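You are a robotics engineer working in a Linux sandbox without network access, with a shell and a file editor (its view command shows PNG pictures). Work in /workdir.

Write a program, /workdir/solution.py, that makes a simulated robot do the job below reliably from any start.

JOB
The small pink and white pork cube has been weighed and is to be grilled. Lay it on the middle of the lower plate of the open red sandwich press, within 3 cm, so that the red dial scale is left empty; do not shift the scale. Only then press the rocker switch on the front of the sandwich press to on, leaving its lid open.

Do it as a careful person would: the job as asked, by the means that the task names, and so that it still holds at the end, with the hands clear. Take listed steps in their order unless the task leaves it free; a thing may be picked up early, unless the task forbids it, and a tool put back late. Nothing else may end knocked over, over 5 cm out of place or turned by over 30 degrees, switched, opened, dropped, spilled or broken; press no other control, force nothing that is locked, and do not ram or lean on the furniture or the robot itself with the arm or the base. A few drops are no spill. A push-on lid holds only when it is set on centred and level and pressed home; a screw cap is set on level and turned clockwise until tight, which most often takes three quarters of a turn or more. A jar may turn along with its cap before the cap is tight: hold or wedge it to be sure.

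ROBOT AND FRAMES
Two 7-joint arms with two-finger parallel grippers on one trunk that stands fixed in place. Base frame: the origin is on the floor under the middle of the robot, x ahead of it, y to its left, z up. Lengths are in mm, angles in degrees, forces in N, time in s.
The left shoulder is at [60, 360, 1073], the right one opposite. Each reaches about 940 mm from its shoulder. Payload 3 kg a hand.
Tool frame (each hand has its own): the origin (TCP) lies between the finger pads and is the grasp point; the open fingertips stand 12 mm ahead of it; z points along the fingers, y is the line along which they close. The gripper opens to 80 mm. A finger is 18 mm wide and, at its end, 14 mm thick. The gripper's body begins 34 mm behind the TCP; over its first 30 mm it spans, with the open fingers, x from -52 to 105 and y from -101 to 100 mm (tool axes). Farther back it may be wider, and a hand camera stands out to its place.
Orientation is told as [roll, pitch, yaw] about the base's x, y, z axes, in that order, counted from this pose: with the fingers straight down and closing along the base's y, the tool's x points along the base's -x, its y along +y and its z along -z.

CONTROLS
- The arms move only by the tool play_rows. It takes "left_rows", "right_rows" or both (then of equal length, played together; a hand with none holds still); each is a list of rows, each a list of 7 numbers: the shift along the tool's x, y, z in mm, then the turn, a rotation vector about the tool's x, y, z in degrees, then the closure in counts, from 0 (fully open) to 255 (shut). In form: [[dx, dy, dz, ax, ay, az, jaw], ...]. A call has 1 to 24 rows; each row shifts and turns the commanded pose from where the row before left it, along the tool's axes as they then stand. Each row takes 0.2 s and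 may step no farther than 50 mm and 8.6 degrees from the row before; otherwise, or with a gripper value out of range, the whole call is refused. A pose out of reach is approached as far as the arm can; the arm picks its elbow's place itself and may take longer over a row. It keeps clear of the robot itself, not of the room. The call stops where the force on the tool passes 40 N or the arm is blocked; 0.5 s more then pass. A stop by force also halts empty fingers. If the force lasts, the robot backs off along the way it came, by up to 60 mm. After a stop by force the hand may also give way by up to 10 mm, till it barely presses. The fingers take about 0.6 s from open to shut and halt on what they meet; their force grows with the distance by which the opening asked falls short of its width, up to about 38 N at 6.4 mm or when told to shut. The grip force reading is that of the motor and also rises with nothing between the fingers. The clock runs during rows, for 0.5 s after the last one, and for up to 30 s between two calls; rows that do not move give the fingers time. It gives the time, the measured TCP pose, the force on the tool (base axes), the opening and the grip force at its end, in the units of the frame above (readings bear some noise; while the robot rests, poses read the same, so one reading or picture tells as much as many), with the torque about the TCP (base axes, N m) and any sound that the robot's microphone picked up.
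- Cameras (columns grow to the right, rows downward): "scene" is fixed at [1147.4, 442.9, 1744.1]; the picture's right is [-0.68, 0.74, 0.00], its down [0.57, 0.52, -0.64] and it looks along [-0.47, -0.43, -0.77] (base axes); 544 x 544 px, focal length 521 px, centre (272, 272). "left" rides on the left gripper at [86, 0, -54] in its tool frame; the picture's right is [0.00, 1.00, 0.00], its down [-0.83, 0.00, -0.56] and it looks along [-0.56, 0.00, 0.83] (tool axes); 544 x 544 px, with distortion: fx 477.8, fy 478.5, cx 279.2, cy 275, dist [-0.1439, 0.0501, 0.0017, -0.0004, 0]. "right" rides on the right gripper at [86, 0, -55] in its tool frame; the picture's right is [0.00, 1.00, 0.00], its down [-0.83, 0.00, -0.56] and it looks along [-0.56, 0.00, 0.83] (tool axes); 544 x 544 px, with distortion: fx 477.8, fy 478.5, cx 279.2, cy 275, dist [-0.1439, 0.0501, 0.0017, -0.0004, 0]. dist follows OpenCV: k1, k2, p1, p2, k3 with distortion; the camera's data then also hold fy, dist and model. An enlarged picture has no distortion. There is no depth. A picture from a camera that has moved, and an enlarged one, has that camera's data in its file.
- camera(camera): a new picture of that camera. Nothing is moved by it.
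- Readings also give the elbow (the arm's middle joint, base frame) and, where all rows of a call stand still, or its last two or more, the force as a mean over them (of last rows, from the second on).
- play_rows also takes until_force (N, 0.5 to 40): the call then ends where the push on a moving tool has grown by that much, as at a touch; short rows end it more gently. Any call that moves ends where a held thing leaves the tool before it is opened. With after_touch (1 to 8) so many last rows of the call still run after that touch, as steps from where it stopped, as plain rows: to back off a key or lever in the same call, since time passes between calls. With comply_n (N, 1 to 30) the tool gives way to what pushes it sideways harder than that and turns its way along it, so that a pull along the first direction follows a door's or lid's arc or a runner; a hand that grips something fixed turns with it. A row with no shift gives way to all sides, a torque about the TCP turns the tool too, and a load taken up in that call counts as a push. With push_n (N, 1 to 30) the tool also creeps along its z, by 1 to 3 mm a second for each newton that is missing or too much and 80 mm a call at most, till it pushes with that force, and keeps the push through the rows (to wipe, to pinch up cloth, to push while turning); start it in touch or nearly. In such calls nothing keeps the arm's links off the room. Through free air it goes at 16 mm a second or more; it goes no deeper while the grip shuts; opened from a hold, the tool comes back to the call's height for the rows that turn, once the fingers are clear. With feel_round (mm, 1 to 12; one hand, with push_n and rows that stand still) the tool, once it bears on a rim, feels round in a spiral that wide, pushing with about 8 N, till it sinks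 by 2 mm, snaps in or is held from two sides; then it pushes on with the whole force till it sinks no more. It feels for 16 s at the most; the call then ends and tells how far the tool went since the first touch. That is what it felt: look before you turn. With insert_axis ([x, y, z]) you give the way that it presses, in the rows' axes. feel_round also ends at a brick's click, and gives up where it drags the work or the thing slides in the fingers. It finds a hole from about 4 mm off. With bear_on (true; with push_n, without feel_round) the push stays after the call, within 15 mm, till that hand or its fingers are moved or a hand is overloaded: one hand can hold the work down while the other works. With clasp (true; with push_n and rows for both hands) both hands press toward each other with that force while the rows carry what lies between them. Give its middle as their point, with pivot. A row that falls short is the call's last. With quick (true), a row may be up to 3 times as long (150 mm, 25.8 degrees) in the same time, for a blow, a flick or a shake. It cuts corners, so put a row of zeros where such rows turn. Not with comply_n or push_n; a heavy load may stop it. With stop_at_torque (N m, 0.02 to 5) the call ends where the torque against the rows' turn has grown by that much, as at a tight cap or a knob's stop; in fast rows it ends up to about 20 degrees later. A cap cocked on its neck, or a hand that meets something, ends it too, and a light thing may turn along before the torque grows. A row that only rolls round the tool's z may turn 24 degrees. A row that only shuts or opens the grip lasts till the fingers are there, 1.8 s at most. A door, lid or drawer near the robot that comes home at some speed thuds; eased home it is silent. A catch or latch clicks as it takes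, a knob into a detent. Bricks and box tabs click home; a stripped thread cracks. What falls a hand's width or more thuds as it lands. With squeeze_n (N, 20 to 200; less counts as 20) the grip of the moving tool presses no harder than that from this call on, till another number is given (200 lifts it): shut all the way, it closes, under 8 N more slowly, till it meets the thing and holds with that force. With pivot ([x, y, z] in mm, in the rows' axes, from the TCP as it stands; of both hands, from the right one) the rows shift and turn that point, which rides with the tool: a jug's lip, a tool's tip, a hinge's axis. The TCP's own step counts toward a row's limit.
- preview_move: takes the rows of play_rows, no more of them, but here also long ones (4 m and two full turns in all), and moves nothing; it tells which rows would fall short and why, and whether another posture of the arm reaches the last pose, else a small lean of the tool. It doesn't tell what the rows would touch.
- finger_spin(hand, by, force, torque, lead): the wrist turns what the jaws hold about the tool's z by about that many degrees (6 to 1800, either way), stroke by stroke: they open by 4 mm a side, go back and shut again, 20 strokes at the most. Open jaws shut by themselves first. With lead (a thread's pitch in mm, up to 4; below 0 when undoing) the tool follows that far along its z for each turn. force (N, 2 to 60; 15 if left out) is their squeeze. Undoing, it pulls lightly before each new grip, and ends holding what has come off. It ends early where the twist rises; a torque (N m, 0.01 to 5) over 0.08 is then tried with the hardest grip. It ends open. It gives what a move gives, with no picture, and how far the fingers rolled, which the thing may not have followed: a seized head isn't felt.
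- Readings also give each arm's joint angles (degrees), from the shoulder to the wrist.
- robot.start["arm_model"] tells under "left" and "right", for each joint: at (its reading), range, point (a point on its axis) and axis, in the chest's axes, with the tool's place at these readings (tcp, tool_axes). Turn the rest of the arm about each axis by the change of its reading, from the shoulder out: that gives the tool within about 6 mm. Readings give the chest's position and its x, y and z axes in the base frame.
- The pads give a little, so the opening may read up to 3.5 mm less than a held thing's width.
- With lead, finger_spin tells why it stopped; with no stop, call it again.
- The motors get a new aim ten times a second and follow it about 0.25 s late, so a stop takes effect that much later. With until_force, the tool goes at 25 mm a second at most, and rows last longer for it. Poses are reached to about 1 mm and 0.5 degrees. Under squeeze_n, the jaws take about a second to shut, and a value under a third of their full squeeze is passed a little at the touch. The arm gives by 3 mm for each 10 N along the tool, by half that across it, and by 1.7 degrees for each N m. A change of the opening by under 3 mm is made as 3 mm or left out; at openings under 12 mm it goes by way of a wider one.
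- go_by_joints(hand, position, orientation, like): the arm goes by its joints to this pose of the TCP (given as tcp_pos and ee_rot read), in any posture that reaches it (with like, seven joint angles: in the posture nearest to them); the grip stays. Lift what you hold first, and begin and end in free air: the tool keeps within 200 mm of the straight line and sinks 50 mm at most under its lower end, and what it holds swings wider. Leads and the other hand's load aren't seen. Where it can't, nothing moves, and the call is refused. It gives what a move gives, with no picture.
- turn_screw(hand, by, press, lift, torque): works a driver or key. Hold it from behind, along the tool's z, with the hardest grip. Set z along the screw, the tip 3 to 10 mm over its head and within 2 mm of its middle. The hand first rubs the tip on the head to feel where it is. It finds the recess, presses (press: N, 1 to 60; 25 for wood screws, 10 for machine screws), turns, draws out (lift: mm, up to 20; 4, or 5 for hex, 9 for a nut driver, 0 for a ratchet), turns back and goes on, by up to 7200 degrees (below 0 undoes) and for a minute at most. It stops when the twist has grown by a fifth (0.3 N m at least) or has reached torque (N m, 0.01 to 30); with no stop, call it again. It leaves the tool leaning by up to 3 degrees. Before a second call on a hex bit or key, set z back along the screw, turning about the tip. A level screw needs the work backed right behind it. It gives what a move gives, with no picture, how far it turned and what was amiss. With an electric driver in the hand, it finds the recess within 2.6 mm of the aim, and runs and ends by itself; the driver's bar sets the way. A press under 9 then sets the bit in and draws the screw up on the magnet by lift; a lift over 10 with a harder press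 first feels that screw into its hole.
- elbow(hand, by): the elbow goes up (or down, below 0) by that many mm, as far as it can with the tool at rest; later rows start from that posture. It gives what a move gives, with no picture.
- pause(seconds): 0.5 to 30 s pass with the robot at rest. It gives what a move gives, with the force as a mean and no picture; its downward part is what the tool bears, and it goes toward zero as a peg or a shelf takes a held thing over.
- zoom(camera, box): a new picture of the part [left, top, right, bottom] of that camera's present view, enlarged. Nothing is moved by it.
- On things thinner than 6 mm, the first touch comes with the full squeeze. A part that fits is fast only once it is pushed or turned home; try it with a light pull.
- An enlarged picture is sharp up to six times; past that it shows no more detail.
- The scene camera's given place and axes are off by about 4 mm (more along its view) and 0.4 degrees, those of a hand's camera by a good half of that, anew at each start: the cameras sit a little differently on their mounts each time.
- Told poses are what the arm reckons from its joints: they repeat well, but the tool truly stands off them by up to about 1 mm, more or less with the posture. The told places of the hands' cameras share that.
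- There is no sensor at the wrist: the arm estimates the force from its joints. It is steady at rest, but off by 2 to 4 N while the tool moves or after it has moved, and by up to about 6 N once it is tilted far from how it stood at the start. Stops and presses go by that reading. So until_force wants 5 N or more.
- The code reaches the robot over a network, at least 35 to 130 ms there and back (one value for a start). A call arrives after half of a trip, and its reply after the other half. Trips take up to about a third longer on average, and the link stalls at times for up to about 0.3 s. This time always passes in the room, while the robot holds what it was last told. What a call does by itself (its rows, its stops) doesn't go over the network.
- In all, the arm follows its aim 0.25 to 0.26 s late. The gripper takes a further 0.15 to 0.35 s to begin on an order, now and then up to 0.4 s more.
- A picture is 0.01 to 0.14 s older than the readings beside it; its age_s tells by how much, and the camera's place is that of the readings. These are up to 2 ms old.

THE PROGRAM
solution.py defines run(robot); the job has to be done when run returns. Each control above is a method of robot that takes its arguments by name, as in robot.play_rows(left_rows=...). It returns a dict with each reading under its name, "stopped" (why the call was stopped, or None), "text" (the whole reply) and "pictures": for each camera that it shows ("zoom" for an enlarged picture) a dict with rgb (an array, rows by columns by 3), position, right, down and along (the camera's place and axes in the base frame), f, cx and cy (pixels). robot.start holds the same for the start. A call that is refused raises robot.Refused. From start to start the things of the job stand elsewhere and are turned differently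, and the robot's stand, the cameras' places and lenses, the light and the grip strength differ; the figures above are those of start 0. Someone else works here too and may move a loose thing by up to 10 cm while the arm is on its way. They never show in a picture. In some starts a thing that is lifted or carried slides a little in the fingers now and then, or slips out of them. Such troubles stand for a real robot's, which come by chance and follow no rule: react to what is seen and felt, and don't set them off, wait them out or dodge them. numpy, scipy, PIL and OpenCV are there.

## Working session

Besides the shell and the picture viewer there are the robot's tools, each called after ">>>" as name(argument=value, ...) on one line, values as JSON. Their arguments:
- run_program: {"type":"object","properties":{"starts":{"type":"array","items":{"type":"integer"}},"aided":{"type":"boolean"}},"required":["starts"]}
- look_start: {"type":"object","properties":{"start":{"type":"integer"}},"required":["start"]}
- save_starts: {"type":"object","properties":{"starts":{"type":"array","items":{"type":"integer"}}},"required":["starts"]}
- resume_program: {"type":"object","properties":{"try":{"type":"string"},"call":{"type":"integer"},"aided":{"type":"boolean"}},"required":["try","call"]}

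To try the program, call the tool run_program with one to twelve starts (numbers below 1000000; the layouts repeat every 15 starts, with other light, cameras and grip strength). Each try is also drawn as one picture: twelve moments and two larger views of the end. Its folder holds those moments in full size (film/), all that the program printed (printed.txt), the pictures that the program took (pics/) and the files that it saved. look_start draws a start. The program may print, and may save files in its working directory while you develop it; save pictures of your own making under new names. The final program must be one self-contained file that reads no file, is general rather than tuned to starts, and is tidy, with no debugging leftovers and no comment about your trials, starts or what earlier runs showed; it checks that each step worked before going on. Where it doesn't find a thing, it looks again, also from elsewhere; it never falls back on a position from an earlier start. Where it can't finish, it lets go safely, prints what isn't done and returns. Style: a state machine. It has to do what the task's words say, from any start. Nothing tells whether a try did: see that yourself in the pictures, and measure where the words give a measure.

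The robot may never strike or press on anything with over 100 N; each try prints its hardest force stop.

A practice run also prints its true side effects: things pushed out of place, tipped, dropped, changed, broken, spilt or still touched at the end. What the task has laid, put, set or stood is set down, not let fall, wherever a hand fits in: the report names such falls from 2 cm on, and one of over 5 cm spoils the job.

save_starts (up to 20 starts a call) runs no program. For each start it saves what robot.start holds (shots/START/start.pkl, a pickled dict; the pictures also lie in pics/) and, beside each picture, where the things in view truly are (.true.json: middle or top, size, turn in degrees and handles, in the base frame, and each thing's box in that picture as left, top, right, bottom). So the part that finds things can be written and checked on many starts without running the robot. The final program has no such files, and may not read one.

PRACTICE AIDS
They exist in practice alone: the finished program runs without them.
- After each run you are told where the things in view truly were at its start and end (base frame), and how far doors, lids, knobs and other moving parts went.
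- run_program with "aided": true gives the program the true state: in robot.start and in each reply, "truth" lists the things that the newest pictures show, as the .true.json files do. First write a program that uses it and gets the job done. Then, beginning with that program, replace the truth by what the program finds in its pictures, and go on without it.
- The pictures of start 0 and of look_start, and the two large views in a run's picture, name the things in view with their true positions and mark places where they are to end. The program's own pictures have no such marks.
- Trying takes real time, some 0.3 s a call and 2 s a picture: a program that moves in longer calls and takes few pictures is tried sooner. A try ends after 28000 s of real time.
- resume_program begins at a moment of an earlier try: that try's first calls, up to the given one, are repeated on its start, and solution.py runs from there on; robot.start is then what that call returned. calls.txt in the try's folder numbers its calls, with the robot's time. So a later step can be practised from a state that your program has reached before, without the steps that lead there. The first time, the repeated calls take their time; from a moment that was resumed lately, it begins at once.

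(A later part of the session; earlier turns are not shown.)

```bash
cd /workdir && ls dev && cat dev/build.sh && wc -l dev/p[1-5]*.py && cat dev/p1_head.py dev/p2_see.py
```

```text
build.sh
c1.py
c10.pkl
c10.py
c11.py
c12.py
c13.py
c14.py
c15.py
c16.py
c17.py
c18.py
c2.py
c3.pkl
c3.py
c4.py
c5.py
c6.py
c7.py
c8.py
c9.py
cam.py
ds.py
e1.py
e2.py
e3.py
ev1.py
ev10.py
ev11.py
ev2.py
ev3.py
ev4.py
ev5.py
ev6.py
ev7.py
ev8.py
ev9.py
final_v4.py
lean0.pkl
lean1.pkl
lean_sc.pkl
lib.py
m_left0.jpg
m_left1.jpg
m_right0.jpg
m_right1.jpg
m_scene0.jpg
m_scene1.jpg
mont.py
mp.py
o0.txt
o1.txt
p1_head.py
p2_see.py
p3_plan.py
p4_job.py
p5_log.py
p6_drop.py
p6_grip.py
p6_paths.py
p6_tip.py
t.py
tab.py
tune.py
v.jpg
v.png
v2
v2.png
v3
v3.jpg
#!/bin/sh
cd /workdir
cat dev/p1_head.py dev/p2_see.py dev/p3_plan.py dev/p4_job.py > solution.py
[ "$1" = final ] || cat dev/p5_log.py >> solution.py
python3 -m py_compile solution.py && wc -l solution.py
  163 dev/p1_head.py
  270 dev/p2_see.py
  345 dev/p3_plan.py
  338 dev/p4_job.py
   50 dev/p5_log.py
 1166 total
"""Lay the pork cube from the dial scale on the open sandwich press, then switch the press on.

A state machine (class Job) finds the things by fitting their shapes to the pictures, plans each
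move against a model of the arms and the room, and checks every step before it takes the next.
Lengths are in mm and angles in degrees.  A pose is [x, y, z, roll, pitch, yaw] of a hand's TCP.
"""
import copy
from collections import Counter, defaultdict, namedtuple
from contextlib import suppress
from dataclasses import dataclass, replace
from functools import lru_cache
from itertools import islice, product

import cv2
import numpy as np
from scipy.optimize import minimize
from scipy.spatial.transform import Rotation

HANDS = ("left", "right")
SIDE = {"left": 1, "right": -1}

# Heights of the surfaces on which the cube can lie.
COUNTER_Z = 880.0
PLATE_Z = COUNTER_Z + 58
PAN_Z = COUNTER_Z + 201

CUBE_HALF = 12.0                    # half its height; it is a little wider than that

# The press's frame lies on the counter under the plate's middle, with x toward the hinge.
ROCKER_SPOT = np.array([-123.0, -110.0, 21.0])      # on the half that switches it on
LAMP_SPOT = np.array([-115.0, -85.0, 27.0])
PLATE_MIDDLE = np.array([0.0, 0.0, PLATE_Z - COUNTER_Z])
WORK_SPOT = np.array([-45.0, 30.0, PLATE_Z - COUNTER_Z])        # with room to roll a tipped cube upright
# Where one hand may leave the cube for the other, if neither reaches all the way.
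RELAY_ON_PLATE = [(-70, -108, PLATE_Z - COUNTER_Z), (-72, -55, PLATE_Z - COUNTER_Z)]
RELAY_ON_PAN = [(x, y, PAN_Z - COUNTER_Z) for x, y in ((0, 0), (45, 30), (45, -30), (-45, 30), (-45, -30))]
RELAY_ON_COUNTER = [(-200, -50, 0), (-200, 40, 0)]

# A grip's style is the fingertips' height over the cube's foot, the opening, and a cost.
WIDE, NARROW, TIGHT = (3.5, 56, 0), (3.5, 46, 10), (3.5, 38, 25)
HIGH = (13.5, 52, 35)               # clears the pan's rim
# A kind of grip is its styles, the fingers' skews off the cube's faces, and their shift off its middle.
GRIP_KINDS = [((WIDE, NARROW, TIGHT), (0,), 0),                 # only this one holds firmly
              ((HIGH,), (0,), 0),
              ((WIDE, HIGH), (22, -22), 0),
              ((WIDE, NARROW), range(-40, 41, 10), 8)]          # for a cube that lies against something
TILTS = (0, 10, 20, 28, 36, -10, -20, -30, -40, -48, -56)
LEAST_ROLL = 64                     # rolled this far, the cube settles on its next face
CAMERA_SPOT = np.array([86.0, 0.0, -54.0])          # in the tool's frame
STAND_OFF = 70.0                    # from here the hand's camera looks straight at the cube
TIGHT_CLEARANCE = 6.0
ROUTE_CLEARANCE = 28.0
ROUTE_CEILING = 1280.0
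FULL_OPENING = 80.0
GENTLE_SQUEEZE = 25.0
PLACED_WITHIN = 18.0                # of the plate's middle

# Working the rocker: distances of the fingertip ahead of it (and above it).
ROCKER_VIEW = (45.0, 70.0)
ROCKER_GAP = 12.0
ROCKER_STROKE = 19.0

# Poses to look from, as (point, yaw, tilt).  An idle hand waits at its first one.
LOOKOUTS = {"left": [((390, 290, 1260), -33, 18), ((600, 60, 1280), -15, -8), ((520, -80, 1280), -40, 0)],
            "right": [((390, -330, 1260), 15, 18), ((620, -380, 1280), 25, -5), ((520, -60, 1280), 20, 0)]}
WAITING_JOINTS = [10, -50, 0, 138, 0, 75, -15]      # about those of either arm there, with its elbow upright

# Obstacles, as boxes (low corner, high corner) in the frame of the thing that they go with.
PRESS_BOXES = [((-115, -150, 0), (115, 150, 46)),           # base
               ((-103, -138, 40), (103, 138, 58)),          # lower plate
               ((112, -95, 0), (150, 95, 95)),              # hinge
               ((130, -150, 60), (260, 150, 380))]          # open lid
ROCKER_BOX = ((-124, -117, 17), (-115, -103, 38))
SCALE_BOXES = [((-80, -72, 0), (80, 65, 165)),              # body and dial
               ((-100, -85, 194), (100, 85, 201)),          # pan
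               ((-100, -85, 194), (-94, 85, 213)), ((94, -85, 194), (100, 85, 213)),
               ((-100, -85, 194), (100, -79, 213)), ((-100, 79, 194), (100, 85, 213))]
ROOM_BOXES = [((-300, -640, -880), (300, 1500, 0)),         # counter
              ((-110, 215, 0), (300, 900, 355)),            # cake case
              ((110, -600, 0), (260, -305, 215)),           # radio
              ((230, -640, 0), (300, 900, 150)),            # back board
              ((-260, -630, 0), (-100, -490, 20))]          # calculator


# ---------------------------------------------------------------------------------- geometry

FINGERS_DOWN = np.diag([-1.0, 1.0, -1.0])


def tool_axes(pose):
    """The tool's x, y and z axes as columns."""
    return Rotation.from_euler("xyz", pose[3:], degrees=True).as_matrix() @ FINGERS_DOWN


def make_pose(point, yaw, tilt=0.0, roll=0.0):
    """A positive tilt points the fingers away from the camera's side."""
    return np.array([*point, roll, -tilt, yaw], float)


def shifted(pose, shift):
    return pose + np.r_[shift, 0, 0, 0]


def backed(pose, distance):
    """The pose drawn back along the fingers."""
    return shifted(pose, -distance * tool_axes(pose)[:, 2])


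def wrap(angle, period=360.0):
    return (angle + period / 2) % period - period / 2


def steps_between(start, goal, mm, degrees):
    turn = np.linalg.norm(goal[3:] - start[3:])
    return max(1, int(np.ceil(max(np.linalg.norm(goal[:3] - start[:3]) / mm, turn / degrees))))


@dataclass(frozen=True)
class Place:
    """Where a thing stands: the middle of its foot, and its turn about the vertical."""

    x: float
    y: float
    z: float
    yaw: float

    @property
    def point(self):
        return np.array([self.x, self.y, self.z], float)

    @property
    def axes(self):
        c, s = np.cos(np.radians(self.yaw)), np.sin(np.radians(self.yaw))
        return np.array([[c, -s, 0], [s, c, 0], [0, 0, 1]])

    def to_base(self, points):
        return np.asarray(points, float) @ self.axes.T + self.point

    def to_local(self, points):
        return (np.asarray(points, float) - self.point) @ self.axes

    def distance(self, other):
        return float(np.linalg.norm(self.point - other.point))


@dataclass(frozen=True)
class Cube(Place):
    """The cube's place.  If it has tipped, its white cap leans toward its own x, by 90 or 180 degrees."""

    lean: float = 0.0

    @property
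    def middle(self):
        return self.point + (0, 0, CUBE_HALF)

    @property
    def body_axes(self):
        """As columns; the last one points to the cap."""
        return self.axes @ Rotation.from_euler("y", self.lean, degrees=True).as_matrix()

    @property
    def cap(self):
        return self.body_axes[:, 2]


# ---------------------------------------------------------------------------------- seeing

def rounded_box(low, high, radius):
    """Points whose hull is a box with rounded edges."""
    low, high = np.array(low, float) + radius, np.array(high, float) - radius
    ways = np.array([way for way in product((0, 1), repeat=3) if any(way)], float)
    ways *= radius / np.linalg.norm(ways, axis=1, keepdims=True)
    return np.concatenate([np.where(np.array(corner) > 0, high, low) + ways * corner
                           for corner in product((-1, 1), repeat=3)])


def rounded_slab(half_x, half_y, radius, z):
    """The outline of a level rectangle with round corners."""
    return [(sx * (half_x - radius + radius * np.cos(a)), sy * (half_y - radius + radius * np.sin(a)), z)
            for sx, sy in product((-1, 1), repeat=2) for a in np.linspace(0, np.pi / 2, 4)]


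# A shape is a list of convex parts: (points, is it red, the way it faces if it is one-sided).
# Later parts cover earlier ones, as they do when the thing is seen from above.
PRESS_SHAPE = [(rounded_box((-115, -150, 11), (115, 150, 47), 16), True, None),
               (rounded_box(*ROCKER_BOX, 1), True, None),
               (rounded_box((-98, -135, 46), (98, 135, 58), 2), False, None)]
SCALE_SHAPE = [(np.array(rounded_slab(80, 63, 8, 14) + rounded_slab(66, 61, 8, 165)), True, None),
               (np.array(rounded_slab(63, 58, 8, 166)), False, None),
               (np.array([(72 * np.cos(a), y, 89 + 72 * np.sin(a)) for y in (-70, -61)
                          for a in np.linspace(0, 2 * np.pi, 17)]), False, (0, -1, 0)),
               (np.array(rounded_slab(94, 79, 22, 198) + rounded_slab(100, 85, 26, 213)), False, None)]
CUBE_POINTS = rounded_box((-13, -13, 0), (13, 13, 2 * CUBE_HALF), 2.5)
# Its pink body and its white cap, about its middle.
CUBE_BODY = rounded_box((-12.5, -12.5, -12), (12.5, 12.5, 7), 2.5)
CUBE_CAP = rounded_box((-13, -13, 5.5), (13, 13, 12), 2)


class View:
    """A picture without distortion, its camera, and maps of the colours that matter."""

    def __init__(self, picture, fingers=()):
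        self.position = np.array(picture["position"], float)
        self.axes = np.array([picture["right"], picture["down"], picture["along"]], float)
        self.focal = np.array([picture["f"], picture.get("fy", picture["f"])], float)
        self.centre = np.array([picture["cx"], picture["cy"]], float) - 0.5
        rgb = np.ascontiguousarray(picture["rgb"], np.uint8)
        if picture.get("dist") is not None:
            lens = np.r_[np.c_[np.diag(self.focal), self.centre], [[0, 0, 1]]]
            rgb = cv2.undistort(rgb, lens, np.array(picture["dist"], float))
        self.rgb = cv2.GaussianBlur(rgb.astype(np.float32), (0, 0), 0.7)
        self.free = np.ones(rgb.shape[:2], np.uint8)
        for points in fingers:
            self.hide(points)

        hue, saturation, value = cv2.split(cv2.cvtColor(self.rgb, cv2.COLOR_RGB2HSV))
        hue = wrap(hue)
        redness = np.minimum.reduce([(saturation - 0.52) / 0.08, (14 - np.abs(hue)) / 3, (value - 35) / 15])
        self.red = np.clip(redness, -1, 1)
        self.pink = (np.abs(hue - 2) < 16) & (saturation > 0.22) & (saturation < 0.7) & (value > 70)
        self.white = np.clip((0.45 - saturation) / 0.2, 0, 1) * np.clip((value - 100) / 60, 0, 1)

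    def depth(self, points):
        return (points - self.position) @ self.axes[2]

    def project(self, points):
        seen = (np.asarray(points) - self.position) @ self.axes.T
        return seen[..., :2] / np.maximum(seen[..., 2:], 5) * self.focal + self.centre

    def outline(self, points):
        return cv2.convexHull(self.project(points).astype(np.float32))[:, 0]

    def hide(self, points):
        """Leave out of every fit what a convex thing covers in this view."""
        cv2.fillConvexPoly(self.free, self.outline(points).round().astype(np.int32), 0)

    def without(self, shape, place):
        """This view with a thing left out."""
        view = copy.copy(self)
        view.free = self.free.copy()
        for points, _, _ in shape:
            view.hide(place.to_base(points))
        return view

    def sample(self, image, pixels):
        pixels = pixels.astype(np.float32).reshape(1, -1, 2)
        return cv2.remap(image, pixels, None, cv2.INTER_LINEAR)[0]


def polish(score, place, mm, degrees):
    """The place near the given one with the highest score."""
    def moved(by):
        return Place(place.x + by[0] * mm, place.y + by[1] * mm, place.z, place.yaw + by[2] * degrees)

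    best = minimize(lambda by: -score(moved(by)), np.zeros(3), method="Nelder-Mead",
                    options={"initial_simplex": np.r_[np.zeros((1, 3)), np.eye(3)], "xatol": 0.03,
                             "fatol": np.inf, "maxfev": 150})
    return moved(best.x)


class RedFit:
    """Lays the shape of a red appliance over the red in some views."""

    def __init__(self, shape, views, shrink=1):
        self.shape, self.views, self.shrink = shape, views, shrink
        self.maps = [cv2.resize(view.red * view.free, None, fx=1 / shrink, fy=1 / shrink,
                                interpolation=cv2.INTER_AREA) for view in views]

    def draw(self, place, view, size):
        """Where the thing would show red (255) and where it would show other colours (second plane)."""
        canvas = np.zeros((*size, 2), np.uint8)
        for points, red, facing in self.shape:
            points = place.to_base(points)
            if facing is not None and (view.position - points[0]) @ place.axes @ facing < 0:
                continue
            corners = ((view.outline(points) + 0.5) / self.shrink - 0.5) * 16
            cv2.fillConvexPoly(canvas, corners.astype(np.int32), (255, 0) if red else (0, 255), shift=4)
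        return canvas

    def tally(self, place):
        """How well the red agrees, and how much red there should be, in pixels."""
        agreement = area = 0.0
        for view, red in zip(self.views, self.maps):
            should_be_red, should_not = cv2.split(self.draw(place, view, red.shape))
            count = cv2.countNonZero(should_be_red)
            if count:
                agreement += cv2.mean(red, should_be_red)[0] * count
                agreement -= cv2.mean(np.maximum(red, 0), should_not)[0] * cv2.countNonZero(should_not)
                area += cv2.mean(np.abs(red), should_be_red)[0] * count
        return agreement * self.shrink ** 2, area * self.shrink ** 2

    def score(self, place):
        return self.tally(place)[0]


def fit_appliance(shape, views, guesses):
    """The place of a red appliance, sought from the guesses; None where it isn't clearly seen."""
    coarse, fine = RedFit(shape, views, shrink=4), RedFit(shape, views)
    likely = sorted(guesses, key=coarse.score, reverse=True)[:8]
    place = max((polish(coarse.score, guess, 15, 8) for guess in likely), key=coarse.score)
    place = polish(fine.score, polish(fine.score, place, 5, 2), 2, 1)
    agreement, area = fine.tally(place)
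    return place if area > 1500 and agreement > 0.55 * area else None


def counter_grid(step, yaws):
    return [Place(x, y, COUNTER_Z, yaw)
            for x in np.arange(560, 1010, step) for y in np.arange(-450, 460, step) for yaw in yaws]


def cube_outline_contrast(view, cube, span):
    """How the colour changes across the cube's outline, from a span inside to a span outside.

    It is told for the points along the outline that are in view; 1 is a clear change.
    """
    corners = view.outline(cube.to_base(CUBE_POINTS))
    corners = np.r_[corners, corners[:1]]
    run = np.r_[0, np.cumsum(np.linalg.norm(np.diff(corners, axis=0), axis=1))]
    marks = np.linspace(0, run[-1], 72, endpoint=False)
    rim = np.c_[np.interp(marks, run, corners[:, 0]), np.interp(marks, run, corners[:, 1])]
    along = np.roll(rim, -1, axis=0) - np.roll(rim, 1, axis=0)
    outward = along[:, ::-1] * (1, -1) / np.linalg.norm(along, axis=1, keepdims=True)
    outward *= np.sign(np.sum(outward * (rim - rim.mean(axis=0))))
    outward *= max(1.2, span * view.focal[0] / view.depth(cube.point))
    inner, outer = view.sample(view.rgb, rim - outward), view.sample(view.rgb, rim + outward)
    red, green, _ = (inner - outer).T
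    contrast = np.maximum.reduce([red, green, red - green]).clip(0) / np.clip(inner[:, 0] / 5, 15, 35)
    return contrast[view.sample(view.free, rim + outward) > 0]


def cube_colour_match(view, cube):
    """How well the cube's picture is white where its cap should be and pink elsewhere, from 0 to 1."""
    parts = [(CUBE_BODY, 1), (CUBE_CAP, 2)]
    if (view.position - cube.middle) @ cube.cap < CUBE_CAP[:, 2].min():
        parts.reverse()
    canvas = np.zeros_like(view.free)
    for points, mark in parts:
        corners = view.outline(points @ cube.body_axes.T + cube.middle) * 16
        cv2.fillConvexPoly(canvas, corners.astype(np.int32), mark, shift=4)
    inside = (cv2.erode(canvas, None) > 0) & (view.free > 0)
    red, green, blue = view.rgb[inside].T + 1
    white = (green > 0.75 * red) & (np.abs(blue - green) < 0.3 * green) & (red > 100)
    pink = (green > 0.3 * red) & (green < 0.85 * red) & (np.abs(blue - green) < 0.2 * red) & (red > 45)
    glare = red > 250
    return np.where(canvas[inside] == 2, white, np.maximum(pink, 0.8 * glare)).sum() / max(inside.sum(), 1)


def fit_cube(view, guess, reach):
    """The cube within reach of a guess, and how sure that is, from 0 to 1."""
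    def score(place):
        return sum(np.log1p(2 * cube_outline_contrast(view, place, span)).sum() for span in (1.2, 2.4))

    offsets = np.linspace(-reach, reach, 7)
    guesses = [Place(guess.x + dx, guess.y + dy, guess.z, yaw)
               for dx, dy, yaw in product(offsets, offsets, range(0, 90, 18))]
    likely = sorted(guesses, key=score, reverse=True)[:4]
    place = max((polish(score, start, 2, 6) for start in likely), key=score)

    ways_to_lie = [(0, 0), (0, 90), (90, 90), (180, 90), (270, 90), (0, 180)]
    cube = max((Cube(*place.point, place.yaw + turn, lean) for turn, lean in ways_to_lie),
               key=lambda cube: cube_colour_match(view, cube) + (0.05 if cube.lean == 0 else 0))
    contrast = cube_outline_contrast(view, cube, 2.0)
    if len(contrast) < 45:
        return cube, 0.0
    return cube, np.minimum(contrast, 1).mean() * cube_colour_match(view, cube)


def cube_hints(view, spots, count):
    """Those of the spots where the view shows a small pink or white patch on another ground."""
    middles = spots + (0, 0, CUBE_HALF)
    pixels, per_mm = view.project(middles), view.focal[0] / np.maximum(view.depth(middles), 50)
    limit = np.array(view.free.shape[::-1])

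    def share(mask, outer, inner=0):
        total, sums, areas = cv2.integral(mask.astype(float) * view.free), [], []
        for half in (outer, inner):
            (x0, y0), (x1, y1) = (np.clip(pixels + sign * half * per_mm[:, None] + 0.5, 0, limit)
                                  .round().astype(int).T for sign in (-1, 1))
            sums.append(total[y1, x1] - total[y0, x1] - total[y1, x0] + total[y0, x0])
            areas.append((x1 - x0) * (y1 - y0))
        return (sums[0] - sums[1]) / np.maximum(areas[0] - areas[1], 1)

    either = np.maximum(view.pink, view.white)
    pinkness = share(view.pink, 17) - share(view.pink, 34, 23)
    strength = share(either, 12) - share(either, 34, 23) + np.minimum(2 * pinkness, 0.5)
    hints = []
    while len(hints) < count and strength.max() > 0.4:
        hints.append(spots[strength.argmax()])
        strength[np.linalg.norm(spots - hints[-1], axis=1) < 35] = 0
    return hints


def find_cube(searches, blanks=()):
    """The cube that shows best in the searches, each a view and spots to look at; or None.

    What shows at a blank, a place where a close look has found nothing, counts for less.
    """
    found = []
    for view, spots in searches:
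        for hint in cube_hints(view, spots, 5):
            cube, sureness = fit_cube(view, Place(*hint, 0), 12)
            sureness -= 0.1 * sum(cube.distance(blank) < 25 for blank in blanks)
            if sureness > 0.73:
                found.append((sureness - view.depth(hint) / 3000, cube))        # near views are truer
    return max(found, key=lambda find: find[0])[1] if found else None


def patch(place, low, high, z):
    """Points, a few mm apart, of a level rectangle given in a thing's frame."""
    spots = product(np.arange(low[0], high[0] + 1, 5), np.arange(low[1], high[1] + 1, 5), [z - place.z])
    return place.to_base(list(spots))


def find_cube_in_room(views, scale, press, room, blanks):
    """The cube on the scale's pan, on the press's plate or on the counter; or None."""
    pan = patch(scale, (-90, -75), (90, 75), PAN_Z)
    plate = patch(press, (-105, -140), (120, 140), PLATE_Z)
    counter = patch(room, (-300, -640), (230, 500), COUNTER_Z)
    searches = []
    for view in views:
        past_scale = view.without(SCALE_SHAPE, scale)
        searches += [(view, pan), (past_scale, plate), (past_scale.without(PRESS_SHAPE, press), counter)]
    return find_cube(searches, blanks)


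def lamp_is_lit(view, press):
    """Whether a glaring spot shows where the press has its pilot lamp."""
    lamp = press.to_base(LAMP_SPOT)
    per_mm = view.focal[0] / view.depth(lamp)
    near = np.zeros_like(view.free)
    cv2.circle(near, view.project(lamp).round().astype(int).tolist(), int(11 * per_mm), 1, -1)
    glaring = (view.rgb.min(axis=2) > 170) & (near & view.free > 0)
    return glaring.sum() > 4 * per_mm ** 2
```

```bash
cd /workdir && cat dev/p3_plan.py
```

```text
# ---------------------------------------------------------------------------------- planning

def box_skin(low, high, step):
    """Points spread over the faces of a box."""
    ticks = [np.linspace(a, b, int(np.ceil((b - a) / step)) + 1) for a, b in zip(low, high)]
    points = np.array(list(product(*ticks)))
    return points[(np.isclose(points, low) | np.isclose(points, high)).any(axis=1)]


def hand_balls(hand):
    """The hand without its fingers, as balls (x, y, z, radius) in the tool's frame."""
    side = SIDE[hand]
    skin = [box_skin((-17, -97, -101), (17, 97, -38), 18),                      # palm
            box_skin((-48, -14, -75), (-30, 14, -46), 18),                      # box on the palm
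            [(x, y, z) for x, z in ((78, -59), (94, -51), (102, -66), (87, -76))
             for y in (-12, 0, 12)]]                                            # camera
    balls = [(*point, 4) for part in skin for point in part]
    balls += [(40, 0, -86, 12), (60, 0, -77, 12)]                               # camera's stalk
    balls += [(0, 0, z, 48) for z in range(-130, -260, -25)]                    # wrist
    balls += [(x, side * y, -128, 26) for x, y in ((-28, 66), (-47, 47), (-66, 28), (-40, 40))]
    return np.array(balls, float)


def finger_points(opening):
    """Edges of both fingers in the tool's frame."""
    outline = [(0, 12), (7, 12), (14, 12), (0, 2), (14, 2), (14, -7), (21, -17), (27, -27)]
    return np.array([(x, side * (opening / 2 + y), z)
                     for x in (-9, 0, 9) for side in (-1, 1) for y, z in outline], float)


class Obstacles:
    """Upright boxes that the arms have to keep clear of."""

    DOUBT = np.array([5.0, 5.0, 0.0])       # places on the counter are less sure than heights

    def __init__(self, groups):
        boxes = [(place, *np.array(box, float)) for place, group in groups for box in group]
        self.axes = np.array([place.axes for place, _, _ in boxes])
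        self.middles = np.array([place.to_base((low + high) / 2) for place, low, high in boxes])
        self.halves = np.array([(high - low) / 2 + self.DOUBT for _, low, high in boxes])

    def distances(self, points):
        """From each point to the nearest box; below zero inside one."""
        beyond = np.abs((points - self.middles[:, None]) @ self.axes) - self.halves[:, None]
        outside = np.linalg.norm(np.maximum(beyond, 0), axis=2)
        return (outside + np.minimum(beyond.max(axis=2), 0)).min(axis=0)


class ArmModel:
    """Joints and shape of one arm."""

    STRETCHED = 38.0        # least bend of the elbow that is planned with
    JOINT_MARGIN = 6.0
    FOREARM_RADIUS = 70.0   # with room to spare, as the arm picks its elbow's place itself
    FINGER_ALLOWANCE = 6.0  # the fingers may come this much nearer to things than the hand

    def __init__(self, hand, start):
        model = start["arm_model"][hand]
        chest, chest_axes = np.array(start["chest position"]), np.array(start["chest axes"])
        self.at = np.array(model["at"], float)
        self.points = np.array(model["point"]) @ chest_axes + chest
        self.axes = np.array(model["axis"]) @ chest_axes
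        self.axes /= np.linalg.norm(self.axes, axis=1, keepdims=True)
        self.tcp = np.array(model["tcp"]) @ chest_axes + chest
        self.tool = (np.array(model["tool_axes"]) @ chest_axes).T
        self.low, self.high = np.array(model["range"]).T
        self.low, self.high = self.low + self.JOINT_MARGIN, self.high - self.JOINT_MARGIN
        self.low[3] = self.STRETCHED
        self.shoulder = self.points[0]
        self.side, self.balls = SIDE[hand], hand_balls(hand)

    def bearing(self, point):
        """The direction from the shoulder to a point, as a yaw."""
        return np.degrees(np.arctan2(point[1] - self.shoulder[1], point[0] - self.shoulder[0]))

    def forward(self, joints):
        """The joints' points and axes, the TCP and the tool's axes."""
        turns = Rotation.from_rotvec(self.axes * np.radians(joints - self.at)[:, None]).as_matrix()
        turn, shift = np.eye(3), np.zeros(3)
        points, axes = np.empty((7, 3)), np.empty((7, 3))
        for i in range(7):
            points[i], axes[i] = turn @ self.points[i] + shift, turn @ self.axes[i]
            turn = turn @ turns[i]
            shift = points[i] - turn @ self.points[i]
        return points, axes, turn @ self.tcp + shift, turn @ self.tool

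    def follow(self, joints, pose):
        """The joint angles near the given ones that reach a pose, or None."""
        wanted = tool_axes(pose)
        for _ in range(12):
            points, axes, tcp, tool = self.forward(joints)
            turn = Rotation.from_matrix(wanted @ tool.T).as_rotvec()
            error = np.r_[(pose[:3] - tcp) / 300, turn]
            if np.abs(error).max() < 0.004:
                return joints if np.all((joints >= self.low) & (joints <= self.high)) else None
            jacobian = np.c_[np.cross(axes, tcp - points) / 300, axes].T
            step = jacobian.T @ np.linalg.solve(jacobian @ jacobian.T + 1e-3 * np.eye(6), error)
            joints = joints + np.degrees(step) / max(1, np.abs(step).max() / 0.3)
        return None

    def hand_clearance(self, pose, opening, obstacles):
        """How near the hand comes to anything; with no opening given, the fingers don't count."""
        axes = tool_axes(pose)
        body = obstacles.distances(self.balls[:, :3] @ axes.T + pose[:3]) - self.balls[:, 3]
        if opening is None:
            return body.min()
        fingers = obstacles.distances(finger_points(opening) @ axes.T + pose[:3])
        return min(body.min(), fingers.min() + self.FINGER_ALLOWANCE)

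    def closing_clearance(self, pose, opening, obstacles):
        """How near the hand comes to anything while its fingers close on the cube."""
        widths = np.linspace(opening, 2 * CUBE_HALF, 3)
        return min(self.hand_clearance(pose, width, obstacles) for width in widths)

    def arm_clearance(self, joints, obstacles):
        points, axes, _, _ = self.forward(joints)
        elbow, wrist, bulge = points[3], points[5], -self.side * axes[5]
        forearm = [wrist + (elbow - wrist) * share + bulge * offset
                   for share in np.linspace(0, 1, 9) for offset in (0, 38, 76)]
        return obstacles.distances(np.array(forearm)).min() - self.FOREARM_RADIUS

    def reach(self, joints, start, goal):
        """The joint angles after a straight move, whatever is in its way, or None."""
        for pose in np.linspace(start, goal, steps_between(start, goal, 150, 45) + 1)[1:]:
            joints = self.follow(joints, pose)
            if joints is None:
                break
        return joints

    def trace(self, joints, poses, opening, obstacles, clearance):
        """The joint angles after straight legs through the poses; None if they aren't clear."""
        for start, goal in zip(poses, poses[1:]):
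            for pose in np.linspace(start, goal, steps_between(start, goal, 20, 8) + 1)[1:]:
                if self.hand_clearance(pose, opening, obstacles) < clearance:
                    return None
                joints = self.follow(joints, pose)
                if joints is None or self.arm_clearance(joints, obstacles) < clearance:
                    return None
        return joints

    def detours(self, pose, other):
        """Corners for a way between two poses: at the first, toward the other, above or drawn in."""
        inward = np.r_[(self.shoulder - pose[:3])[:2], 0]
        inward /= np.linalg.norm(inward)
        corners = [shifted(pose, inward * back + (0, 0, min(up, max(ROUTE_CEILING - pose[2], 0))))
                   for back, up in ((0, 0), (0, 70), (100, 20), (40, 170), (100, 300), (220, 120), (220, 330))]
        if pose[2] > other[2]:
            for share in (0.4, 0.6, 0.8, 1.0):
                corners.append(pose + share * (other - pose))
                corners[-1][2] = pose[2] + 10
        return corners

    def route(self, joints, start, goal, opening, obstacles):
        """The shortest clear way to a pose: its corners and the last joint angles, or None."""
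        def length(poses):
            return sum(steps_between(a, b, 1, 1) for a, b in zip(poses, poses[1:]))

        ways = sorted(([start, first, second, goal] for first in self.detours(start, goal)
                       for second in self.detours(goal, start)), key=length)
        ends = min(self.arm_clearance(joints, obstacles),
                   *(self.hand_clearance(pose, opening, obstacles) for pose in (start, goal))) - 1
        for clearance in sorted({min(ends, ROUTE_CLEARANCE), min(ends, ROUTE_CLEARANCE / 2)}, reverse=True):
            for poses in ways:
                last = self.trace(joints, poses, opening, obstacles, clearance)
                if last is not None:
                    return poses[1:], last
        return None

    def can_visit(self, posture, stages, opening, obstacles, clearance):
        """Whether the arm finds a way to each stage, and can go straight through the stage's poses."""
        pose, joints = posture.pose, posture.joints
        for poses in stages:
            way = self.route(joints, pose, poses[0], opening, obstacles)
            joints = way and self.trace(way[1], poses, opening, obstacles, clearance)
            if joints is None:
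                return False
            pose = poses[-1]
        return True


Posture = namedtuple("Posture", "model pose joints")
Grip = namedtuple("Grip", "pose opening cost")
Transfer = namedtuple("Transfer", "hand opening pick place spot")
Push = namedtuple("Push", "hand yaw tilt contact")


def raised(pose):
    """The pose in which a gripped cube is well off its ground."""
    return shifted(backed(pose, 25), (0, 0, 18))


def grip_at(point, yaw, tilt, styles, posture, obstacles):
    """The best of the styles to grip a cube with its foot at a point; None if too tight or too far."""
    model = posture.model
    tips_below_tcp = 12 * np.cos(np.radians(tilt)) + 9 * abs(np.sin(np.radians(tilt)))
    for height, opening, cost in styles:
        pose = make_pose(point + (0, 0, height + tips_below_tcp), yaw, tilt)
        if model.closing_clearance(pose, opening, obstacles) >= TIGHT_CLEARANCE:
            break
    else:
        return None
    joints = model.reach(posture.joints, posture.pose, shifted(pose, (0, 0, 10)))
    if joints is None or model.arm_clearance(joints, obstacles) < TIGHT_CLEARANCE:
        return None
    slack = np.minimum(joints - model.low, model.high - joints)
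    cramp = 2 * max(16 - model.hand_clearance(pose, None, obstacles), 0) + np.maximum(25 - slack, 0).sum()
    return Grip(pose, opening, cost + abs(tilt) / 2 + cramp) if slack.min() > 6 else None


def out_of_sight(cube, pick, obstacles):
    """Whether anything hides a part of the cube from the camera of a hand that stands off to pick it."""
    camera = backed(pick, STAND_OFF)[:3] + tool_axes(pick) @ CAMERA_SPOT
    return obstacles.distances(np.linspace(cube.middle, camera, 21)[5:]).min() < CUBE_HALF


def picks_of(cube, kind, postures, obstacles):
    """The grips of a kind with which the cube can be taken, by hand and tilt."""
    styles, skews, shift = kind
    picks = defaultdict(list)
    for (hand, posture), tilt, skew, quarter in product(postures.items(), TILTS, skews, range(0, 360, 90)):
        middle = posture.model.bearing(cube.point) - 45 * SIDE[hand]        # of the wrist's range
        yaw = middle + wrap(cube.yaw + quarter + skew - middle)
        point = replace(cube, yaw=yaw).to_base((-np.sign(tilt) * shift, 0, 0))      # the way the hand leans
        grip = grip_at(point, yaw, tilt, styles, posture, obstacles)
        if grip:
            cost = grip.cost + abs(yaw - posture.pose[5]) / 20 + 500 * out_of_sight(cube, grip.pose, obstacles)
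            picks[hand, tilt].append(grip._replace(cost=cost))
    return picks


def can_transfer(transfer, posture, obstacles, clearance):
    _, opening, pick, place, _ = transfer
    stages = ([backed(pick, STAND_OFF), pick, raised(pick)], [raised(place), place, backed(place, STAND_OFF)])
    return (posture.model.closing_clearance(pick, opening, obstacles) >= clearance
            and posture.model.can_visit(posture, stages, opening, obstacles, clearance))


def awkwardness(cap):
    """0 for a cube whose cap comes to lie up; else the less, the more readily it can be rolled there."""
    return {1: 0.0, 0: 2 + cap[0], -1: 4.0}[round(cap[2])]


def transfers(cube, picks, point, postures, obstacles):
    """Ways for one hand to take the cube and lay it at a point, the best first.

    The hand keeps its tilt from pick to place, so that the cube stays level.  A tipped cube is
    rolled by a change of tilt, or else turned so that it can be rolled next time.
    """
    @lru_cache(maxsize=None)
    def places(hand, tilt):
        yaws = postures[hand].model.bearing(point) - SIDE[hand] * np.arange(-60, 220, 20)
        grips = (grip_at(point, yaw, tilt, [WIDE], postures[hand], obstacles) for yaw in yaws)
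        return list(filter(None, grips))

    options = []
    for ((hand, tilt), grips), last_tilt in product(picks.items(), TILTS):
        roll = abs(last_tilt - tilt)
        if roll == 0 or (cube.lean and roll >= LEAST_ROLL):
            for pick, place in product(grips, places(hand, last_tilt)):
                turn = tool_axes(place.pose) @ tool_axes(pick.pose).T
                depth = CUBE_HALF * np.abs(turn[2] @ cube.axes).sum()       # of its lowest corner
                tcp = point + (0, 0, depth) + turn @ (pick.pose[:3] - cube.middle)
                laid = np.r_[tcp[:2], max(tcp[2], place.pose[2]), place.pose[3:]]
                cost = (pick.cost + place.cost + abs(place.pose[5] - pick.pose[5]) / 10
                        + 150 * awkwardness(turn @ cube.cap) + 2 * abs(wrap(roll, 90)))
                options.append((cost, Transfer(hand, pick.opening, pick.pose, laid, point)))
    options.sort(key=lambda option: option[0])
    return (transfer for _, transfer in options[:30]
            if can_transfer(transfer, postures[transfer.hand], obstacles, TIGHT_CLEARANCE - 1))


def plan_transfer(cube, scale, press, postures, obstacles):
    """A transfer to the plate, or else to a spot from which one can follow; or None."""
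    goal = press.to_base(WORK_SPOT if cube.lean else PLATE_MIDDLE)
    spots = [goal, *press.to_base(RELAY_ON_PLATE), *scale.to_base(RELAY_ON_PAN), *press.to_base(RELAY_ON_COUNTER)]

    def leads_on(transfer):
        left_there = Cube(*transfer.spot, cube.yaw + transfer.place[5] - transfer.pick[5])
        picks = picks_of(left_there, GRIP_KINDS[0], postures, obstacles)
        return any(transfers(left_there, picks, goal, postures, obstacles))

    for kind in GRIP_KINDS:
        picks = picks_of(cube, kind, postures, obstacles)
        for spot in spots:
            for transfer in islice(transfers(cube, picks, spot, postures, obstacles), 2):
                if spot is goal or leads_on(transfer):
                    return transfer
        spots.sort(key=lambda spot: np.linalg.norm(spot - cube.point))      # a poor grip shouldn't go far
    return None


def over_easy_ground(points, scale, press, room):
    """Where a cube that lay below the points could be taken up: on the pan, the plate or open counter.

    No hand fits into the gap between the two appliances.
    """
    by_scale, by_press = np.abs(scale.to_local(points)[:, :2]), press.to_local(points)[:, :2]
    before_press = (by_press[:, 0] < -140) & (room.to_local(points)[:, 0] > -225)
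    open_counter = before_press & (by_scale > (120, 105)).any(axis=1)
    return open_counter | (by_scale < (95, 80)).all(axis=1) | (np.abs(by_press) < (95, 115)).all(axis=1)


def carrying_corners(posture, goal, scale, press, room, obstacles):
    """Corners for a way to the goal that keeps the cube low and over easy ground; none if straight is best."""
    start = posture.pose

    def leg_cost(a, b):
        easy_share = over_easy_ground(np.linspace(a, b, 80), scale, press, room).mean()
        return np.linalg.norm((b - a)[:2]) * (9 - 8 * easy_share)

    def cost(spot):
        return leg_cost(start[:3], spot) + leg_cost(spot, goal[:3])

    spots = press.to_base(list(product(range(-215, -150, 20), range(-260, 1, 20), [0])))
    for spot in sorted(spots, key=cost)[:10]:
        if cost(spot) > cost(start[:3]) - 20:
            break
        high = np.r_[spot[:2], max(start[2], goal[2]), goal[3:]]
        for low in np.linspace(np.r_[spot[:2], goal[2:]], high, 4):
            if posture.model.trace(posture.joints, [start, high, low, goal], 30, obstacles, 14) is not None:
                return [high, low]
    return []


def push_pose(push, press, gap, up=0):
    """The pose in which the pushing fingertip stands a gap ahead of the rocker."""
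    pose = make_pose((0, 0, 0), press.yaw + push.yaw, push.tilt)
    return shifted(pose, press.to_base(ROCKER_SPOT + (-gap, 0, up)) - tool_axes(pose) @ push.contact)


def plan_push(press, postures, obstacles):
    """The roomiest way to bring the tip of one open finger to the rocker, or None."""
    options = []
    for (hand, posture), side, tilt in product(postures.items(), (-1, 1), (20, 12, 28)):
        push = Push(hand, -4 * side, tilt, np.array([-9, side * (FULL_OPENING / 2 + 7), 12]))
        poses = [push_pose(push, press, *where) for where in (ROCKER_VIEW, (ROCKER_GAP, 0), (0, 0))]
        room = min(posture.model.hand_clearance(pose, None, obstacles) for pose in poses)
        options.append((min(room, 30) - 0.3 * abs(tilt - 20), push, poses))
    for _, push, poses in sorted(options, key=lambda option: option[0], reverse=True):
        posture = postures[push.hand]
        if posture.model.can_visit(posture, (poses[:1], poses[1:]), FULL_OPENING, obstacles, 0):
            return push
    return None
```

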